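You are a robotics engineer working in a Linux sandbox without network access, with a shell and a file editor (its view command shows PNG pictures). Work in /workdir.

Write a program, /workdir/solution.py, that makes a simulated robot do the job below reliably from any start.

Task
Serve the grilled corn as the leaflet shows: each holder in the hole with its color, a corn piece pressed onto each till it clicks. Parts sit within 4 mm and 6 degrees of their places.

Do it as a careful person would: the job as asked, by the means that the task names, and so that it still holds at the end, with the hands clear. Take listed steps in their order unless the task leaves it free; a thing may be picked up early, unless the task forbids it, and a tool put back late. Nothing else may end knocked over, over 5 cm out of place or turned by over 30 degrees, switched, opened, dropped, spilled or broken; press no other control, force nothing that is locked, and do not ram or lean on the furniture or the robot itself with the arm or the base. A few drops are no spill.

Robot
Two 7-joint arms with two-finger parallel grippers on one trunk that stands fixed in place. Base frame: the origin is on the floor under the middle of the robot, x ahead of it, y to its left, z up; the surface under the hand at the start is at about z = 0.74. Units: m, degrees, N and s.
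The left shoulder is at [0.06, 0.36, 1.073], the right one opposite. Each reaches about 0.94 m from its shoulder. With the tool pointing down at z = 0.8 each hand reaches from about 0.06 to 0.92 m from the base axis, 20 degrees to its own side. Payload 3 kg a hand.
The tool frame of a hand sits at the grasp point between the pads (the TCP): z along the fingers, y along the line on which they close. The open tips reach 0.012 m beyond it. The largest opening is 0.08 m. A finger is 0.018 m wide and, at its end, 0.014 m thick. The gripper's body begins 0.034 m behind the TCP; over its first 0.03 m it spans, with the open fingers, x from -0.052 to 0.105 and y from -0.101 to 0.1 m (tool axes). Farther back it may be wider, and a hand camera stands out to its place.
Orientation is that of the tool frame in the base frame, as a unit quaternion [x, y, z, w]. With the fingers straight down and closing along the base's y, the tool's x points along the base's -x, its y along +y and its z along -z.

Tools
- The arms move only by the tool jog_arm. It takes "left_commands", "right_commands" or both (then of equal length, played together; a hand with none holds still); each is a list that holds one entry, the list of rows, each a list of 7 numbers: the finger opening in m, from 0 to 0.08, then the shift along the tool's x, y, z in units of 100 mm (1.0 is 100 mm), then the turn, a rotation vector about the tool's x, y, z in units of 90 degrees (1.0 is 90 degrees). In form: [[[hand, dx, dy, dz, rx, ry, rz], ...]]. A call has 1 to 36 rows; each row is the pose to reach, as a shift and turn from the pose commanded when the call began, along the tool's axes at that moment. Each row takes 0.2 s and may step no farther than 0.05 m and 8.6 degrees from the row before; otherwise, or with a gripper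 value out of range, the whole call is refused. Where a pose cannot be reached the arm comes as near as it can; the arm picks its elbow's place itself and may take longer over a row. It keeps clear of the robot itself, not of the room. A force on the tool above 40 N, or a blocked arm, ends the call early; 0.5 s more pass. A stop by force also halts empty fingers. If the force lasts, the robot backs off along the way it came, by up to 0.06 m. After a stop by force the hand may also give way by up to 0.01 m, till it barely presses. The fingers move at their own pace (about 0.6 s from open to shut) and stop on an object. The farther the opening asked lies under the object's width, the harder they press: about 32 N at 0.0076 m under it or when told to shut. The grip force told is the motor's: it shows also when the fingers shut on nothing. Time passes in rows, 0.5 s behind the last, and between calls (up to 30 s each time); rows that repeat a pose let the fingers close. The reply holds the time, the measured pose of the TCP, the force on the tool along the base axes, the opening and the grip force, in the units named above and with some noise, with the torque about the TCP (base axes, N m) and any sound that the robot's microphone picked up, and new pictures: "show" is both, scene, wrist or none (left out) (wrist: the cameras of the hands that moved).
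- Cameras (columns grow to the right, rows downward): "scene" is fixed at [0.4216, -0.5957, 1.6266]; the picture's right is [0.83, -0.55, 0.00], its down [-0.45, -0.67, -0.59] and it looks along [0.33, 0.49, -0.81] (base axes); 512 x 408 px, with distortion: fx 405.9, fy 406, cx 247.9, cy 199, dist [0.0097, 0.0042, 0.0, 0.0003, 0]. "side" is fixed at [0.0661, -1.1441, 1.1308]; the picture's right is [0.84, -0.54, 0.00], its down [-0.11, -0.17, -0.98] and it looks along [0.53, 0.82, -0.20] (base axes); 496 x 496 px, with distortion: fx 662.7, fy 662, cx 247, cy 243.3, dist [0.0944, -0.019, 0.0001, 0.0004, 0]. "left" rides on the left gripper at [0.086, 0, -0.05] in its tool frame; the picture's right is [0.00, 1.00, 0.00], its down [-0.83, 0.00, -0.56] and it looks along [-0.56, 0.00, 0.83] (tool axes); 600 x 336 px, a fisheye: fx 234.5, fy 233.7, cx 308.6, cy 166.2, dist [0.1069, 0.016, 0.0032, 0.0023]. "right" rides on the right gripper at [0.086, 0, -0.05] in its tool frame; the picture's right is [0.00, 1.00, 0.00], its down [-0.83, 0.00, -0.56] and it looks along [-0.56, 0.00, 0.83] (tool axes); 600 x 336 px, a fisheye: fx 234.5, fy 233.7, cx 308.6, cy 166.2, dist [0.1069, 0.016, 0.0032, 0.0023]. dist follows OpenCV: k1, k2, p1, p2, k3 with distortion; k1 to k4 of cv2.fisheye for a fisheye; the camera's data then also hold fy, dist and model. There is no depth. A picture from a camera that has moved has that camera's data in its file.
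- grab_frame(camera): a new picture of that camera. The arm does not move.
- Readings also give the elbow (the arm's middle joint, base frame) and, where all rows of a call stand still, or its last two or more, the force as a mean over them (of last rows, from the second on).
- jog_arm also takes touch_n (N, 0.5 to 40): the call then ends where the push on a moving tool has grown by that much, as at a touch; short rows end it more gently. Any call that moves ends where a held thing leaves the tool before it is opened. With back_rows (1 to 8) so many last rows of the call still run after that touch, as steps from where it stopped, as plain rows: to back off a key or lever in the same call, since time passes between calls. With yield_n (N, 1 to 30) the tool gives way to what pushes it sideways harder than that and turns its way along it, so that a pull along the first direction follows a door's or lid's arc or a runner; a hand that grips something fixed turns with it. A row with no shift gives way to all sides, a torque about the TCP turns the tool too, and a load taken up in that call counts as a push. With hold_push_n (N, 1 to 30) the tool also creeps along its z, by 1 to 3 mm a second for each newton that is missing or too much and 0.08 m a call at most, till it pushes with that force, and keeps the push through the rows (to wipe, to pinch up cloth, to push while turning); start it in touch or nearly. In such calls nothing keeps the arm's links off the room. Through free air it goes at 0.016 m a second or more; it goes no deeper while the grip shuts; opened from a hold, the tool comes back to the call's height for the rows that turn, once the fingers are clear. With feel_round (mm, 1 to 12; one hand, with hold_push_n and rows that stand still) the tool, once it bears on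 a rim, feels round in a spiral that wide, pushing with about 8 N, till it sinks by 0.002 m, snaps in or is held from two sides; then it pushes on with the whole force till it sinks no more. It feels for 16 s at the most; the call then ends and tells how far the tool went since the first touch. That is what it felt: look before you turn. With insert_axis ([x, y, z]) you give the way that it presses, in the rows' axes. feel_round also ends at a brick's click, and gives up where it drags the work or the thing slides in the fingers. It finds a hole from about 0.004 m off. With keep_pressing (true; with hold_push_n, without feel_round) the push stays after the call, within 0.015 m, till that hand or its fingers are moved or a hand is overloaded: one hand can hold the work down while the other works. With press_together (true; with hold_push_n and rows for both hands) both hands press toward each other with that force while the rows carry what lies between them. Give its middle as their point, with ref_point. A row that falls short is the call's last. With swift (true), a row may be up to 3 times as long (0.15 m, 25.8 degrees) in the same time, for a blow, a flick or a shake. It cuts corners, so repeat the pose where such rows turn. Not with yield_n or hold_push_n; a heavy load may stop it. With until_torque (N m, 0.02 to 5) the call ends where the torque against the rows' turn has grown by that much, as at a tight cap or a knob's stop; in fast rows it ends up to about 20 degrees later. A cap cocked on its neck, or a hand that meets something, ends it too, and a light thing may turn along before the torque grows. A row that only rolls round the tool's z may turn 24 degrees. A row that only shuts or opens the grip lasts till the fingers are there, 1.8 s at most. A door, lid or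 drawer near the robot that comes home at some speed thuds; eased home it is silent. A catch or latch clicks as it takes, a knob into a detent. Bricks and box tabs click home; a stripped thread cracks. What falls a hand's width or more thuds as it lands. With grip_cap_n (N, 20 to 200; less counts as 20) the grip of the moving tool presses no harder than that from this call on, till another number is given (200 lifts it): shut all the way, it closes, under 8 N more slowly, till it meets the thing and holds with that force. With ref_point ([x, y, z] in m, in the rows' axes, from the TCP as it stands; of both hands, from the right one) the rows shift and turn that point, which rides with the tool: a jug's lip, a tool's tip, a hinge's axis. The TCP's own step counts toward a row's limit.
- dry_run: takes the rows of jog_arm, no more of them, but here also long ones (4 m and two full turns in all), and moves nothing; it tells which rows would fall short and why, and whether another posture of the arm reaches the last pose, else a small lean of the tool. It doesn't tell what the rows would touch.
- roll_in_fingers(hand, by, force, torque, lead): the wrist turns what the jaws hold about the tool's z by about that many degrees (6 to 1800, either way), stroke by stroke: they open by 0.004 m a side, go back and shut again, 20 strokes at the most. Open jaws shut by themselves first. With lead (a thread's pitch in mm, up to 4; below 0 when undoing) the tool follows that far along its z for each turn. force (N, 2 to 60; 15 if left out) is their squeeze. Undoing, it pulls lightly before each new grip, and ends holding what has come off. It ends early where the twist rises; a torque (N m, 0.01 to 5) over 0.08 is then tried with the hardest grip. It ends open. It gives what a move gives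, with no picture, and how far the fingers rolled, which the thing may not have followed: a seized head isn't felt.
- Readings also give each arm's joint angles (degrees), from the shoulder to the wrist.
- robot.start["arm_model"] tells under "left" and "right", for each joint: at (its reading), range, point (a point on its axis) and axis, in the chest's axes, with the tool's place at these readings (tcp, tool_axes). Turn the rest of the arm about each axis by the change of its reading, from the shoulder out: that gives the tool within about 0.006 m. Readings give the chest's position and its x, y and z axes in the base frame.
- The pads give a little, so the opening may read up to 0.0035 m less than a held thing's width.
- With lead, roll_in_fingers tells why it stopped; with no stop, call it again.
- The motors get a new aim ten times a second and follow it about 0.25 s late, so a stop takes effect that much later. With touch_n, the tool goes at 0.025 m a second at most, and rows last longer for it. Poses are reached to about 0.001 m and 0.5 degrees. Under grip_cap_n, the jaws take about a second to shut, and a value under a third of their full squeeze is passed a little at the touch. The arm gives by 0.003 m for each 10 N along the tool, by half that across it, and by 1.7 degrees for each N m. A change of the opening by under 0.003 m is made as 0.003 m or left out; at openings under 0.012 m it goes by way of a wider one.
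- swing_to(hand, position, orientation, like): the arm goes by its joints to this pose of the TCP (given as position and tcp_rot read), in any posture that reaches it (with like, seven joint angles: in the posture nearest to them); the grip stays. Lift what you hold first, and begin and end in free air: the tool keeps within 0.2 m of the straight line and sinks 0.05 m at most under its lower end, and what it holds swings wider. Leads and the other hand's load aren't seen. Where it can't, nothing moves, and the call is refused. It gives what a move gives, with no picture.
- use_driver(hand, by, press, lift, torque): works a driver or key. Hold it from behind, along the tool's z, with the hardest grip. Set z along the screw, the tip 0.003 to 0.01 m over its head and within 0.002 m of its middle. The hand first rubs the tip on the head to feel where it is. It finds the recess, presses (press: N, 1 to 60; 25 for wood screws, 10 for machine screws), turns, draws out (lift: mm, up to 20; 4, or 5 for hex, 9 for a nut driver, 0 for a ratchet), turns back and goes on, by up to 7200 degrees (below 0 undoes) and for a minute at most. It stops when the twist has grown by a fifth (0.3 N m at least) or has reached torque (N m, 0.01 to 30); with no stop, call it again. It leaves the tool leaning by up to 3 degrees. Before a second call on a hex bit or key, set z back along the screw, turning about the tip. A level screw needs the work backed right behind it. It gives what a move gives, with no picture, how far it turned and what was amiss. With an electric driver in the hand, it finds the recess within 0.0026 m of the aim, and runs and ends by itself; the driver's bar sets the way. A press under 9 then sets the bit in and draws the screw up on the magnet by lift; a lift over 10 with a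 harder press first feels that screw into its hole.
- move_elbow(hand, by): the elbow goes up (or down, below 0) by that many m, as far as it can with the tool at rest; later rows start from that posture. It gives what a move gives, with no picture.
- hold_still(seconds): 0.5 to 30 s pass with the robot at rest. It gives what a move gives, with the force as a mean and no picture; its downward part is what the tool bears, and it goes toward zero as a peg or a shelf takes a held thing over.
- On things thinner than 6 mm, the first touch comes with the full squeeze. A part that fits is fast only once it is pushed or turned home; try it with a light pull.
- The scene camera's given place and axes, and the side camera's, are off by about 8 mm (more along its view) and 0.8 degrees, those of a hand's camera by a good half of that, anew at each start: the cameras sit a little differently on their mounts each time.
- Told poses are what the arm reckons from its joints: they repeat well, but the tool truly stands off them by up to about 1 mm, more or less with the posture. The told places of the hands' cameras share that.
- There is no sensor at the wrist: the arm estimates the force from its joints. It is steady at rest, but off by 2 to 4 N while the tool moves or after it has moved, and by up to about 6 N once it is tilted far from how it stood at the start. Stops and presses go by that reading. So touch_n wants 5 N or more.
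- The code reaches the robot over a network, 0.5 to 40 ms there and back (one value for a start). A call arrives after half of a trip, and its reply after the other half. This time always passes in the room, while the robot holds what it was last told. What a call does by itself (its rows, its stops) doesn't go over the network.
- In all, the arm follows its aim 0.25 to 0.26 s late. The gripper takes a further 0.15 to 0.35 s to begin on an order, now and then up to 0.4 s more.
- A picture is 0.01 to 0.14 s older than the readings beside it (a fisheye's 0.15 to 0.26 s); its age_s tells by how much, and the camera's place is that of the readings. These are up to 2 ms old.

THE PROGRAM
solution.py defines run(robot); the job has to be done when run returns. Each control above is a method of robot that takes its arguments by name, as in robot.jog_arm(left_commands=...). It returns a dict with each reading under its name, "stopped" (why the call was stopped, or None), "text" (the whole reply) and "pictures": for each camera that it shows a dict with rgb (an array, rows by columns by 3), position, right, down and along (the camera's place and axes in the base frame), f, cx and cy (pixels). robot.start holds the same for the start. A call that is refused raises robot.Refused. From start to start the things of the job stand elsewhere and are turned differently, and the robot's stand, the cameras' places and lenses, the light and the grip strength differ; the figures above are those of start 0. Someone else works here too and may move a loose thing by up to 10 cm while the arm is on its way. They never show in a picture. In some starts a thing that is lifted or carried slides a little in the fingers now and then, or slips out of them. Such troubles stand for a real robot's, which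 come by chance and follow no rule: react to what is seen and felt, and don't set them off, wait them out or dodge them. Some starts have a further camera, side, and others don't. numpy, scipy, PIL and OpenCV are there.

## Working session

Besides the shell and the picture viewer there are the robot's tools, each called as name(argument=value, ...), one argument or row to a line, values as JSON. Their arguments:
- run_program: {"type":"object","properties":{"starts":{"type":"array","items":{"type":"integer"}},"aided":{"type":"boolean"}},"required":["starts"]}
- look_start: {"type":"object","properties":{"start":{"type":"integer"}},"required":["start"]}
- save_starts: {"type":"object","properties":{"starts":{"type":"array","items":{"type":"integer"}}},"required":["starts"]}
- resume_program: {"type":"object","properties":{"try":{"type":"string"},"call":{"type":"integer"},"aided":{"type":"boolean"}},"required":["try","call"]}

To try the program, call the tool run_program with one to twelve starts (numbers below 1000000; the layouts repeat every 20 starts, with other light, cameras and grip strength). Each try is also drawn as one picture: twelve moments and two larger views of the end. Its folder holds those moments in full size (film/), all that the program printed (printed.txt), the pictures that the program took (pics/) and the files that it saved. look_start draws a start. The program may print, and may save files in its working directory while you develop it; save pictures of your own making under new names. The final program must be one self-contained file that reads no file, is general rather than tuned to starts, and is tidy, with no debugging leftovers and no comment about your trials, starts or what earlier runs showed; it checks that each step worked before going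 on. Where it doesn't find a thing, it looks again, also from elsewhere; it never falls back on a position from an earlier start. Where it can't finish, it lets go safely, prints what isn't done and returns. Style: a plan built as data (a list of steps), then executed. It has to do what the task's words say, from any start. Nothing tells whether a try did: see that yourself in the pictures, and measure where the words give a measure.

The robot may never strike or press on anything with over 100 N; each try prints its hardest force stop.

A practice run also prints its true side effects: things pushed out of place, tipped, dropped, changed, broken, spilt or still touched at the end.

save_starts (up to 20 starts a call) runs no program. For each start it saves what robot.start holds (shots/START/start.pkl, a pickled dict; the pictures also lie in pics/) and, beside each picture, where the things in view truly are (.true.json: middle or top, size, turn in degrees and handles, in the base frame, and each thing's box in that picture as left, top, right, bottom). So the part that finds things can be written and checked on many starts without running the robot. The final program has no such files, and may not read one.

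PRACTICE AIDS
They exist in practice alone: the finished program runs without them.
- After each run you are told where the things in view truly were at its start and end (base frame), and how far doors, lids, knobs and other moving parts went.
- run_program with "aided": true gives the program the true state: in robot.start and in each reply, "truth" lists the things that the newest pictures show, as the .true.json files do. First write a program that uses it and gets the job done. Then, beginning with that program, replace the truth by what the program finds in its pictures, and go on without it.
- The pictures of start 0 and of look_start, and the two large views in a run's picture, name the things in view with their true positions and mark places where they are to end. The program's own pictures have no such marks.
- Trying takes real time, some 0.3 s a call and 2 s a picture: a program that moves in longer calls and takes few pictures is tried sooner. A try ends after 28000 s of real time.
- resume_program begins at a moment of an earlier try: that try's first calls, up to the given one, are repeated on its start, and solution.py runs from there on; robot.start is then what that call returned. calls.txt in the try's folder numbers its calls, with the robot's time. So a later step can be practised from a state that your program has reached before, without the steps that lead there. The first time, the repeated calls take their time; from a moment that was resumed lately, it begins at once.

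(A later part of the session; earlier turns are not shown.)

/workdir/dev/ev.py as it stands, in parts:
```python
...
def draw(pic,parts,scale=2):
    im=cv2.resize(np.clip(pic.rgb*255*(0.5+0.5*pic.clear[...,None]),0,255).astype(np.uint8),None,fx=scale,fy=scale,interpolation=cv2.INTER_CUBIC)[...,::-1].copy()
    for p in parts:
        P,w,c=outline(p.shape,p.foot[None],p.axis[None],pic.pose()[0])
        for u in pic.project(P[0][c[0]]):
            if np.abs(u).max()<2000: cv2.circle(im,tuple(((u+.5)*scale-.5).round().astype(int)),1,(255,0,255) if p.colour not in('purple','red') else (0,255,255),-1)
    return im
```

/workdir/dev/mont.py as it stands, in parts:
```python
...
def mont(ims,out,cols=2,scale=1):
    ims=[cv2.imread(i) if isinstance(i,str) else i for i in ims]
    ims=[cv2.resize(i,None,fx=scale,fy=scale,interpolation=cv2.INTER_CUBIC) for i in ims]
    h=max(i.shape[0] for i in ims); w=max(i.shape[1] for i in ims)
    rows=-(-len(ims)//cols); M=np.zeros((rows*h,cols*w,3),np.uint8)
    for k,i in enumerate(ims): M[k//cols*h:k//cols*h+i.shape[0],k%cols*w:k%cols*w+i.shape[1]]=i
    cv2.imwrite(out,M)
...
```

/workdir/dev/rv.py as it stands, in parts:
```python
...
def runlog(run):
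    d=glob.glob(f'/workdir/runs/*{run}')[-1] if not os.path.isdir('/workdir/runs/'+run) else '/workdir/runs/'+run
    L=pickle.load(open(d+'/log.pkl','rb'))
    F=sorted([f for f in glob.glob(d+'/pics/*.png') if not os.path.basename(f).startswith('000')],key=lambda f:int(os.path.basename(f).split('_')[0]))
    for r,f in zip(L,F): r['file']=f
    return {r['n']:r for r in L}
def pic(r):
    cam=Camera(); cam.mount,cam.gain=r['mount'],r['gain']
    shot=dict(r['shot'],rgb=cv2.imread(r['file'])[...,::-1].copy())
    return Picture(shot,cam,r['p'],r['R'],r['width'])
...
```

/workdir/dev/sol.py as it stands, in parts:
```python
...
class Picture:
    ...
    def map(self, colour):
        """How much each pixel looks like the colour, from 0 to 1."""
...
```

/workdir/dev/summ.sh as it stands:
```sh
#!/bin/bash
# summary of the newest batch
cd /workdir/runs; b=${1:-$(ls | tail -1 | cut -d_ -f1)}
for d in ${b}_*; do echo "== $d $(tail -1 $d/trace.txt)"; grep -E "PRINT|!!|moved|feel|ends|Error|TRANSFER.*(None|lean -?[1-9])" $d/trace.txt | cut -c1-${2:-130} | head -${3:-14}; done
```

run_program(
  starts=[4,26,28,7],
  aided=true,
)

```text
start 4: the program ran to its end; ended at 700 s after 373 calls; force stops 0; side effects: none; picture: runs/014_start4/film.png
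truly, at the start (base frame, m): corn stand middle [0.681, -0.203, 0.763], turned 15.0 degrees; red corn holder middle [0.643, 0.272, 0.801], turned -79.0 degrees; white corn holder middle [0.784, 0.177, 0.801], turned -79.0 degrees; blue corn holder middle [0.666, 0.154, 0.801], turned -79.0 degrees; green corn holder middle [0.761, 0.295, 0.801], turned -79.0 degrees; purple corn holder middle [0.713, 0.224, 0.801], turned -79.0 degrees; grilled corn piece middle [0.784, -0.374, 0.78], turned 90.0 degrees; grilled corn piece middle [0.784, -0.506, 0.78], turned 90.0 degrees; grilled corn piece middle [0.718, -0.44, 0.78], turned 90.0 degrees; grilled corn piece middle [0.652, -0.374, 0.78], turned 90.0 degrees; grilled corn piece middle [0.522, -0.505, 0.764], turned 55.0 degrees; brown prep tray middle [0.718, -0.44, 0.745], turned -90.0 degrees; black prep tray middle [0.713, 0.224, 0.752], turned -79.0 degrees
truly, at the end (base frame, m): corn stand middle [0.681, -0.204, 0.763], turned 15.0 degrees; red corn holder middle [0.559, -0.21, 0.812], turned -119.0 degrees; white corn holder middle [0.63, -0.243, 0.812], turned -110.0 degrees; blue corn holder middle [0.675, -0.179, 0.812], turned -103.0 degrees; green corn holder middle [0.745, -0.212, 0.812], turned -108.0 degrees; purple corn holder middle [0.791, -0.149, 0.812], turned -132.0 degrees; grilled corn piece middle [0.791, -0.149, 0.865], turned 107.0 degrees; grilled corn piece middle [0.63, -0.243, 0.865], turned 116.0 degrees; grilled corn piece middle [0.675, -0.179, 0.865], turned 114.0 degrees; grilled corn piece middle [0.745, -0.212, 0.865], turned 105.0 degrees; grilled corn piece middle [0.559, -0.21, 0.865], turned -111.0 degrees; brown prep tray middle [0.718, -0.44, 0.745], turned -90.0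 degrees; napkin middle [0.676, -0.734, 0.757], its own corners [[0.654, -0.735, 0.74], [0.608, -0.807, 0.741], [0.703, -0.736, 0.741], [0.711, -0.61, 0.743]], 23% lying open; black prep tray middle [0.713, 0.224, 0.752], turned -79.0 degrees
truly, parts that move: pink mailer right front ear turns from 90 (shut) to 0 (open) degrees: -0 at the start, -0 to -0 on the way, -0 at the end; pink mailer front wall turns from 90 (shut) to 0 (open) degrees: 0 at the start, 0 to 0 on the way, 0 at the end; pink mailer left front ear turns from 90 (shut) to 0 (open) degrees: -0 at the start, -0 to -0 on the way, -0 at the end
fetch: the corn part is no longer where it was
The corn is served.

start 26: the program ran to its end; ended at 2577 s after 1278 calls; force stops 0; side effects: none; picture: runs/014_start26/film.png
truly, at the start (base frame, m): corn stand middle [0.61, -0.005, 0.763], turned 83.0 degrees; red corn holder middle [0.579, 0.347, 0.801], turned -85.0 degrees; white corn holder middle [0.709, 0.238, 0.801], turned -85.0 degrees; blue corn holder middle [0.59, 0.227, 0.801], turned -85.0 degrees; green corn holder middle [0.698, 0.358, 0.801], turned -85.0 degrees; purple corn holder middle [0.644, 0.293, 0.801], turned -85.0 degrees; grilled corn piece middle [0.702, -0.249, 0.78], turned 98.0 degrees; grilled corn piece middle [0.721, -0.379, 0.78], turned 98.0 degrees; grilled corn piece middle [0.646, -0.323, 0.78], turned 98.0 degrees; grilled corn piece middle [0.572, -0.268, 0.78], turned 98.0 degrees; grilled corn piece middle [0.613, -0.4, 0.768], turned 54.0 degrees; black prep tray middle [0.644, 0.293, 0.752], turned -85.0 degrees; brown prep tray middle [0.646, -0.323, 0.745], turned -82.0 degrees; corn leaflet middle [0.911, -0.003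, 0.873], turned -91.0 degrees
truly, at the end (base frame, m): corn stand middle [0.61, -0.005, 0.763], turned 83.0 degrees; red corn holder middle [0.569, -0.121, 0.812], turned -96.0 degrees; white corn holder middle [0.627, -0.068, 0.812], turned -111.0 degrees; blue corn holder middle [0.586, -0.002, 0.812], turned -89.0 degrees; green corn holder middle [0.642, 0.05, 0.812], turned -112.0 degrees; purple corn holder middle [0.601, 0.117, 0.812], turned -102.0 degrees; grilled corn piece middle [0.608, -0.237, 0.78], turned 111.0 degrees; grilled corn piece middle [0.657, -0.359, 0.78], turned 112.0 degrees; grilled corn piece middle [0.567, -0.294, 0.78], turned 115.0 degrees; grilled corn piece middle [0.453, -0.287, 0.78], turned 94.0 degrees; grilled corn piece middle [0.428, -0.392, 0.763], turned -68.0 degrees; napkin middle [0.626, -0.634, 0.757], its own corners [[0.604, -0.635, 0.74], [0.558, -0.707, 0.741], [0.653, -0.636, 0.741], [0.661, -0.51, 0.743]], 23% lying open; black prep tray middle [0.644, 0.293, 0.752], turned -85.0 degrees; brown prep tray middle [0.568, -0.323, 0.745], turned -68.0 degrees
Not done: no corn piece is on the red holder; no corn piece is on the white holder; no corn piece is on the blue holder; no corn piece is on the green holder; no corn piece is on the purple holder

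start 28: the program ran to its end; ended at 461 s after 284 calls; force stops 0; side effects: none; picture: runs/014_start28/film.png
truly, at the start (base frame, m): corn stand middle [0.622, -0.022, 0.763], turned 106.0 degrees; red corn holder middle [0.607, 0.374, 0.801], turned -94.0 degrees; white corn holder middle [0.719, 0.246, 0.801], turned -94.0 degrees; blue corn holder middle [0.599, 0.255, 0.801], turned -94.0 degrees; green corn holder middle [0.727, 0.366, 0.801], turned -94.0 degrees; purple corn holder middle [0.663, 0.31, 0.801], turned -94.0 degrees; grilled corn piece middle [0.734, -0.274, 0.78], turned 90.0 degrees; grilled corn piece middle [0.734, -0.406, 0.78], turned 90.0 degrees; grilled corn piece middle [0.668, -0.34, 0.78], turned 90.0 degrees; grilled corn piece middle [0.602, -0.274, 0.78], turned 90.0 degrees; grilled corn piece middle [0.493, -0.335, 0.764], turned -100.0 degrees; brown prep tray middle [0.668, -0.34, 0.745], turned -90.0 degrees; black prep tray middle [0.663, 0.31, 0.752], turned -94.0 degrees
truly, at the end (base frame, m): corn stand middle [0.622, -0.022, 0.763], turned 106.0 degrees; red corn holder middle [0.63, -0.144, 0.812], turned -137.0 degrees; white corn holder middle [0.662, -0.073, 0.812], turned -135.0 degrees; blue corn holder middle [0.598, -0.029, 0.812], turned -119.0 degrees; green corn holder middle [0.629, 0.043, 0.812], turned -153.0 degrees; purple corn holder middle [0.565, 0.087, 0.812], turned -117.0 degrees; grilled corn piece middle [0.565, 0.087, 0.865], turned 94.0 degrees; grilled corn piece middle [0.598, -0.029, 0.865], turned 92.0 degrees; grilled corn piece middle [0.662, -0.073, 0.865], turned 129.0 degrees; grilled corn piece middle [0.629, 0.043, 0.865], turned 116.0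 degrees; grilled corn piece middle [0.63, -0.144, 0.865], turned 6.0 degrees; napkin middle [0.626, -0.634, 0.757], its own corners [[0.604, -0.635, 0.74], [0.558, -0.707, 0.741], [0.653, -0.636, 0.741], [0.661, -0.51, 0.743]], 23% lying open; black prep tray middle [0.663, 0.31, 0.752], turned -94.0 degrees; brown prep tray middle [0.668, -0.34, 0.745], turned -90.0 degrees
The corn is served.

start 7: the program ran to its end; ended at 478 s after 264 calls; force stops 2, the hardest at 46 N; side effects: none; picture: runs/014_start7/film.png
truly, at the start (base frame, m): corn stand middle [0.606, -0.098, 0.763], turned -168.0 degrees; red corn holder middle [0.598, 0.305, 0.801], turned -88.0 degrees; white corn holder middle [0.722, 0.189, 0.801], turned -88.0 degrees; blue corn holder middle [0.602, 0.185, 0.801], turned -88.0 degrees; green corn holder middle [0.718, 0.309, 0.801], turned -88.0 degrees; purple corn holder middle [0.66, 0.247, 0.801], turned -88.0 degrees; grilled corn piece middle [0.737, -0.291, 0.78], turned 87.0 degrees; grilled corn piece middle [0.731, -0.423, 0.78], turned 87.0 degrees; grilled corn piece middle [0.668, -0.354, 0.78], turned 87.0 degrees; grilled corn piece middle [0.605, -0.285, 0.78], turned 87.0 degrees; grilled corn piece middle [0.574, -0.396, 0.768], turned 72.0 degrees; brown prep tray middle [0.668, -0.354, 0.745], turned -93.0 degrees
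truly, at the end (base frame, m): corn stand middle [0.605, -0.098, 0.763], turned -168.0 degrees; red corn holder middle [0.728, -0.098, 0.812], turned -116.0 degrees; white corn holder middle [0.658, -0.061, 0.812], turned -96.0 degrees; blue corn holder middle [0.61, -0.123, 0.812], turned -110.0 degrees; green corn holder middle [0.541, -0.086, 0.812], turned -156.0 degrees; purple corn holder middle [0.493, -0.147, 0.812], turned -127.0 degrees; grilled corn piece middle [0.667, -0.279, 0.78], turned 99.0 degrees; grilled corn piece middle [0.658, -0.061, 0.865], turned 105.0 degrees; grilled corn piece middle [0.685, -0.322, 0.78], turned 88.0 degrees; grilled corn piece middle [0.728, -0.098, 0.865], turned 100.0 degrees; grilled corn piece middle [0.582, -0.398, 0.768], turned -17.0 degrees; napkin middle [0.626, -0.684, 0.757], its own corners [[0.604, -0.685, 0.74], [0.558, -0.757, 0.741], [0.653, -0.686, 0.741], [0.661, -0.56, 0.743]], 23% lying open; brown prep tray middle [0.669, -0.354, 0.745], turned -93.0 degrees; black prep tray middle [0.66, 0.248, 0.752], turned -88.0 degrees
fetch: the corn part is no longer where it was
fetch: the right arm was stopped: stopped in row 1 (right hand): the force on the tool passed its limit at 41 N (the readings are from after the stop); the commanded pose is now the measured one
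fetch: the right arm was stopped: stopped in row 2 (right hand): the force on the tool passed its limit at 46 N (the readings are from after the stop); the commanded pose is now the measured one
Not done: no corn piece is on the blue holder; no corn piece is on the green holder; no corn piece is on the purple holder
```

```bash
/workdir/dev/summ.sh
```

```text
== 014_start26  2576 #1278 cpu 1437
  232 #143   ends 1 0.34
  232 #143 TRANSFER right corn lean -90 pick yaw 53 pitch 0 -> None [ 480.  -360.   765.5] lying
  283 #158 TRANSFER right corn lean -41 pick yaw 0 pitch 49 -> None [480. 210. 776.] 
  300 #169 TRANSFER right corn lean -41 pick yaw -0 pitch 49 -> None [480. 210. 776.] 
  311 #178 TRANSFER right corn lean -41 pick yaw -1 pitch 49 -> None [480. 210. 776.] 
  322 #187 TRANSFER right corn lean -41 pick yaw -0 pitch 49 -> None [480. 210. 776.] 
  334 #196 TRANSFER right corn lean -41 pick yaw -1 pitch 49 -> None [480. 210. 776.] 
  346 #205 TRANSFER right corn lean -41 pick yaw -1 pitch 49 -> None [480. 210. 776.] 
  358 #214 TRANSFER right corn lean -41 pick yaw -0 pitch 49 -> None [480. 210. 776.] 
  376 #223 TRANSFER right corn lean -41 pick yaw -0 pitch 49 -> None [480. 210. 776.] 
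  393 #231 TRANSFER right corn lean -41 pick yaw -0 pitch 49 -> None [480. 210. 776.] 
  410 #238 TRANSFER right corn lean -41 pick yaw -0 pitch 49 -> None [480. 210. 776.] 
  427 #246 TRANSFER right corn lean -41 pick yaw -0 pitch 49 -> None [480. 210. 776.] 
  444 #253 TRANSFER right corn lean -41 pick yaw -1 pitch 49 -> None [480. 210. 776.] 
== 014_start28   461 #284 cpu 73
  341 #214   moved corn@[ 702.  -336.7  778. ] sc 0.94 err [ 5.  -6.7 -2. ] tilt 0/0 shift [-32.6  70.8   0. ]
  384 #242   ends 1 -0.04
  384 #242 TRANSFER right corn lean 65 pick yaw 79 pitch -25 -> None [ 450. -240.  776.] 
  461 #284 PRINT The corn is served.
== 014_start4   700 #373 cpu 137
  173 #84   feel [ 2.8 -1.8 -1.9] [2.7, -0.3, 5.0] ()
  248 #132 TRANSFER left white lean -14 pick yaw -14 pitch -14 -> white [ 629.  -243.   812.2] 
  285 #155 TRANSFER right blue lean -8 pick yaw 40 pitch -8 -> blue [ 674.2 -179.2  812.2] 
  515 #288   ends 1 0.29
  515 #288 TRANSFER right corn lean -90 pick yaw 55 pitch 0 -> None [ 480.  -420.   765.5] lying
  568 #305 TRANSFER right corn lean -41 pick yaw -0 pitch 49 -> None [ 510. -360.  776.] 
  619 #329 PRINT fetch: the corn part is no longer where it was
  700 #373 PRINT The corn is served.
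== 014_start7   478 #264 cpu 75
   71 #41 TRANSFER left red lean -8 pick yaw -6 pitch -8 -> red [728.4 -97.2 812.3] 
  163 #82   feel [ 3.7 -3.9 -3.3] [-6.2, 10.5, 9.6] ()
  285 #165 PRINT fetch: the corn part is no longer where it was
  393 #229   ends 1 0.41
  393 #229 TRANSFER right corn lean -41 pick yaw 74 pitch 49 -> None [ 480. -270.  776.] 
  407 #233    !! [] stopped in row 1 (right hand): the force on the tool passed its limit at 41 N (the readings are from after the
  407 #233 PRINT fetch: the right arm was stopped: stopped in row 1 (right hand): the force on the tool passed its limit at 41 N (
  460 #258   ends 1 0.41
  460 #258 TRANSFER right corn lean -41 pick yaw 73 pitch 49 -> None [ 480. -270.  776.] 
  472 #261    !! [] stopped in row 2 (right hand): the force on the tool passed its limit at 46 N (the readings are from after the
  472 #261 PRINT fetch: the right arm was stopped: stopped in row 2 (right hand): the force on the tool passed its limit at 46 N (
  478 #264 PRINT Not done: no corn piece is on the blue holder; no corn piece is on the green holder; no corn piece is on the purp
```

```bash
cd /workdir; awk '$1>=195 && $1<=312' runs/014_start26/trace.txt | cut -c1-160; echo; awk '$1>=245 && $1<=410 || /^   *[a-z]*@/' runs/014_start7/trace.txt | tail -n +11| cut -c1-175
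```

```text
  197 #117   insert [ 0.5 -0.1 -0.4] [0.0, -0.5, 1.0] ()
  200 #120   seated blue@[585.1  -2.5 812.4] sc 0.73 err [-0.9 -0.5  0.4] tilt 0/0 shift [-0.2  0.   0. ] 0.95
  200 #120 TRANSFER left purple lean 0 pick yaw -7 pitch 0 -> purple [601.3 116.5 812.4] 
  205 #123   sight purple@[643.6 292.  801. ] sc 0.81 err [-0.4 -1.   0. ] tilt 0/0 shift [-0.4  0.3  0. ]
  209 #126   there purple@[644.8 292.  801. ] sc 0.45 err [ 0.8 -1.   0. ] tilt 0/0 [1.1 0.  0. ]
  216 #132   held purple@[601.5 115.7 897.6] sc 0.97 err [ 0.5 -0.3 -0.4] tilt 0/0 dfoot [ 0.5 -0.4  0.1] dlean -0.4 NOM err [ 0.8 -0.  -0.3] tilt 0/0 yaw -24
  216 #132   mark purple@[600.7 116.5 787.4] sc 1.00 err [ 0.9 -0.7  0.4] shift [-0.7  0.   0. ]
  222 #136   insert [ 0.3  0.5 -0.7] [1.9, -0.5, 0.2] ()
  225 #139   seated purple@[601.  116.8 812.4] sc 0.74 err [-0.  -0.2  0.4] tilt 0/0 shift [-0.4  0.3  0. ] 0.95
  232 #143   sight corn@[ 615.  -396.7  765.5] L53 sc 0.70 err [ 2.   3.3 -2.5] tilt 90/90 shift [1.1 4.6 0. ]
  232 #143   ends 1 0.34
  232 #143 TRANSFER right corn lean -90 pick yaw 53 pitch 0 -> None [ 480.  -360.   765.5] lying
  263 #145   sight corn@[ 614.3 -400.7  765.5] L53 sc 0.86 err [ 1.3 -0.7 -2.5] tilt 90/90 shift [-0.7 -4.   0. ]
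  268 #148   there corn@[ 615.3 -399.9  765.5] L53 sc 0.76 err [ 2.3  0.1 -2.5] tilt 90/90 [1.  0.8 0. ]
  275 #153   held corn@[ 481.5 -360.3  814.8] L0 sc 0.98 err [ 1.5 -0.3 -2.2] tilt 90/90 dfoot [-0.4 -0.   0. ] dlean 0.1 NOM err [ 1.1 -0.2 -2.3] tilt 90/90 ya
  280 #156   setdown [ 0.3  0.4 -4.2] [0.9, 0.7, 1.8] (True,)
  283 #158 TRANSFER right corn lean -41 pick yaw 0 pitch 49 -> None [480. 210. 776.] 
  294 #162   sight corn@[ 479.5 -358.4  765.5] L-0 sc 0.78 err [ 0.5 -0.4  1.5] tilt 90/90 shift [-0.5  1.6  0. ]
  298 #167   there corn@[ 479.1 -358.7  765.5] L-0 sc 1.00 err [ 0.1 -0.7  1.5] tilt 90/90 [-0.3 -0.3  0. ]
  300 #169   sight corn@[ 479.4 -358.5  765.5] L-0 sc 0.78 err [ 0.4 -0.5  1.5] tilt 90/90 shift [-0.1 -0.1  0. ]
  300 #169 TRANSFER right corn lean -41 pick yaw -0 pitch 49 -> None [480. 210. 776.] 
  306 #171   sight corn@[ 479.4 -358.6  765.5] L-1 sc 0.78 err [ 0.4 -0.6  1.5] tilt 90/90 shift [ 0. -0.  0.]
  310 #176   there corn@[ 478.8 -358.8  765.5] L-1 sc 0.96 err [-0.2 -0.8  1.5] tilt 90/90 [-0.7 -0.2  0. ]
  311 #178   sight corn@[ 479.2 -358.6  765.5] L-1 sc 0.79 err [ 0.2 -0.6  1.5] tilt 90/90 shift [-0.3 -0.1  0. ]
  311 #178 TRANSFER right corn lean -41 pick yaw -1 pitch 49 -> None [480. 210. 776.] 

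  246 #137   there green@[718.1 310.4 801. ] sc 0.81 err [0.1 1.4 0. ] tilt 0/0 [ 1.6 -0.3  0. ]
  257 #145   held green@[542.4 -84.6 896.6] sc 0.97 err [ 0.4  0.4 -1.4] tilt 0/0 dfoot [0.6 0.4 1.1] dlean -0.3 NOM err [ 0.2  0.1 -0.3] tilt 0/0 yaw -73
  257 #145   mark green@[540.8 -84.7 787.3] sc 1.00 err [-0.3  1.3  0.3] shift [-1.2  0.8  0. ]
  262 #149   insert [ 0.5 -0.4 -1.3] [1.0, 0.4, 0.8] ()
  265 #152   seated green@[540.8 -84.7 812.3] sc 0.72 err [-0.2  1.3  0.3] tilt 0/0 shift [-1.2  0.8  0. ] 0.94
  265 #152 TRANSFER right corn lean 0 pick yaw 6 pitch 0 -> red [728.4 -97.2 865.3] 
  277 #158   sight corn@[ 739.5 -292.   778. ] sc 0.88 err [ 2.5 -1.  -2. ] tilt 0/0 shift [ 2.6 -0.9  0. ]
  277 #158   top -0.09
  284 #163   there corn@[ 734.6 -286.3  778. ] sc -0.03 err [68.6 -5.3 -2. ] tilt 0/0 [-4.9  5.7  0. ]
  285 #165   sight corn@[ 719.5 -273.5  778. ] sc -0.71 err [53.5  7.5 -2. ] tilt 0/0 shift [-19.9  18.5   0. ]
  285 #165 PRINT fetch: the corn part is no longer where it was
  296 #171   seated corn@[ 721.2 -103.6  865.3] sc -0.77 err [ 55.2 177.4  85.3] tilt 0/0 shift [-6.4 -6.5  0. ] 0.00
  320 #187 again [605.  -97.6 787.3] 192.0 
            corn@[ 574.9 -396.   765.5] L74 sc 0.83 err [ 0.9 -0.  -2.5] tilt 90/90 
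            corn@[ 606.3 -284.9  778. ] sc 0.55 err [ 1.3  0.1 -2. ] tilt 0/0 
            corn@[ 732.5 -422.5  778. ] sc 0.45 err [ 1.5  0.5 -2. ] tilt 0/0
  320 #187 TRANSFER right corn lean 0 pick yaw 8 pitch 0 -> red [727.6 -97.1 865.3] 
  329 #191   sight corn@[ 604.7 -285.1  778. ] sc 0.81 err [-0.3 -0.1 -2. ] tilt 0/0 shift [-1.7 -0.1  0. ]
  329 #191   top -0.01
  333 #194   there corn@[ 605.4 -285.1  778. ] sc 0.94 err [ 0.4 -0.1 -2. ] tilt 0/0 [ 0.8 -0.1  0. ]
  340 #199   held corn@[727.2 -97.6 948.8] sc 0.91 err [ 0.2  0.4 -2.2] tilt 0/0 dfoot [-0.4 -0.   0.3] dlean 0.3 NOM err [ 0.1  0.2 -1.9] tilt 0/0 yaw 21
  340 #199   seated red@[727.7 -97.7 812.3] sc 0.69 err [0.7 0.3 0.3] tilt 0/0 shift [ 0.1 -0.6  0. ] 0.95
  346 #201   touch [ 0.5  0.1 -1.2] [-1.8, -0.6, 0.9] ()
  348 #202   press [ 2.1  0.5 -2.5] [-3.1, -2.4, 19.7] (1,)
  353 #206   seated corn@[727.9 -97.3 865.3] sc 0.97 err [-0.1 -0.3  0.3] tilt 0/0 shift [ 0.3 -0.1  0. ] 0.00
  353 #206 TRANSFER right corn lean 0 pick yaw -5 pitch 0 -> white [658.6 -60.7 865.3] 
  359 #210   sight corn@[ 732.5 -423.5  778. ] sc 0.93 err [ 1.5 -0.5 -2. ] tilt 0/0 shift [-0. -1.  0.]
  359 #210   top -0.04
  363 #213   there corn@[ 732.  -423.4  778. ] sc 1.00 err [ 1.  -0.4 -2. ] tilt 0/0 [-0.5  0.1  0. ]
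  372 #219   held corn@[657.8 -60.8 951.1] sc 0.89 err [ 0.8  0.2 -1.9] tilt 0/0 dfoot [-0.2  0.  -0.2] dlean -0.1 NOM err [ 0.6  0.2 -2.1] tilt 0/0 yaw 11
  372 #219   seated white@[659.  -60.4 812.3] sc 0.85 err [1.  0.6 0.3] tilt 0/0 shift [0.4 0.3 0. ] 0.83
  381 #221   touch [ 0.9  0.1 -0.7] [-1.1, -1.2, 0.7] ()
  383 #222   press [ 2.3  0.7 -2.5] [-2.5, -3.4, 20.2] (1,)
  388 #226   seated corn@[658.2 -61.2 865.3] sc 0.89 err [ 0.2 -0.2  0.3] tilt 0/0 shift [-0.3 -0.6  0. ] 0.00
  393 #229   sight corn@[ 584.1 -394.2  765.5] L74 sc 0.88 err [ 2.1  3.8 -2.5] tilt 90/90 shift [9.3 1.8 0. ]
  393 #229   ends 1 0.41
  393 #229 TRANSFER right corn lean -41 pick yaw 74 pitch 49 -> None [ 480. -270.  776.] 
  407 #233    !! [] stopped in row 1 (right hand): the force on the tool passed its limit at 41 N (the readings are from after the stop); the commanded pose is now the measure
  407 #233 PRINT fetch: the right arm was stopped: stopped in row 1 (right hand): the force on the tool passed its limit at 41 N (the readings are from after the stop); the co
            corn@[ 582.3 -397.5  765.5] L73 sc 0.92 err [ 0.3  0.5 -2.5] tilt 90/90
```

```bash
cd /workdir; grep -A11 -m1 stock runs/014_start26/trace.txt | grep corn | cut -c1-120;  grep -A11 -m1 stock runs/014_start7/trace.txt | grep corn| cut -c1-120; cd dev; cat > t13.py <<'E'
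from rv import *
L=runlog('014_start26'); ims=[]
K=[k for k in L if L[k]['side']=='right'][:3]
for n in K:
    P=pic(L[n]); ims.append(draw(P,[],1)); ims.append(cv2.cvtColor((P.map('corn')*255).astype(np.uint8),cv2.COLOR_GRAY2BGR))
mont(ims[::2]+ims[1::2],'../view/a.png',3,.9)
E
python3 t13.py
```

```text
            corn@[ 614.  -401.3  765.5] L53 sc 0.73 err [ 1.  -1.3 -2.5] tilt 90/90
            corn@[ 575.3 -395.4  765.5] L75 sc 0.87 err [ 1.3  0.6 -2.5] tilt 90/90 
            corn@[ 736.9 -291.1  778. ] sc 0.60 err [-0.1 -0.1 -2. ] tilt 0/0 
            corn@[ 604.7 -285.7  778. ] sc 0.56 err [-0.3 -0.7 -2. ] tilt 0/0 
            corn@[ 668.1 -354.2  778. ] sc 0.54 err [ 0.1 -0.2 -2. ] tilt 0/0 
            corn@[ 732.1 -422.9  778. ] sc 0.47 err [ 1.1  0.1 -2. ] tilt 0/0
```

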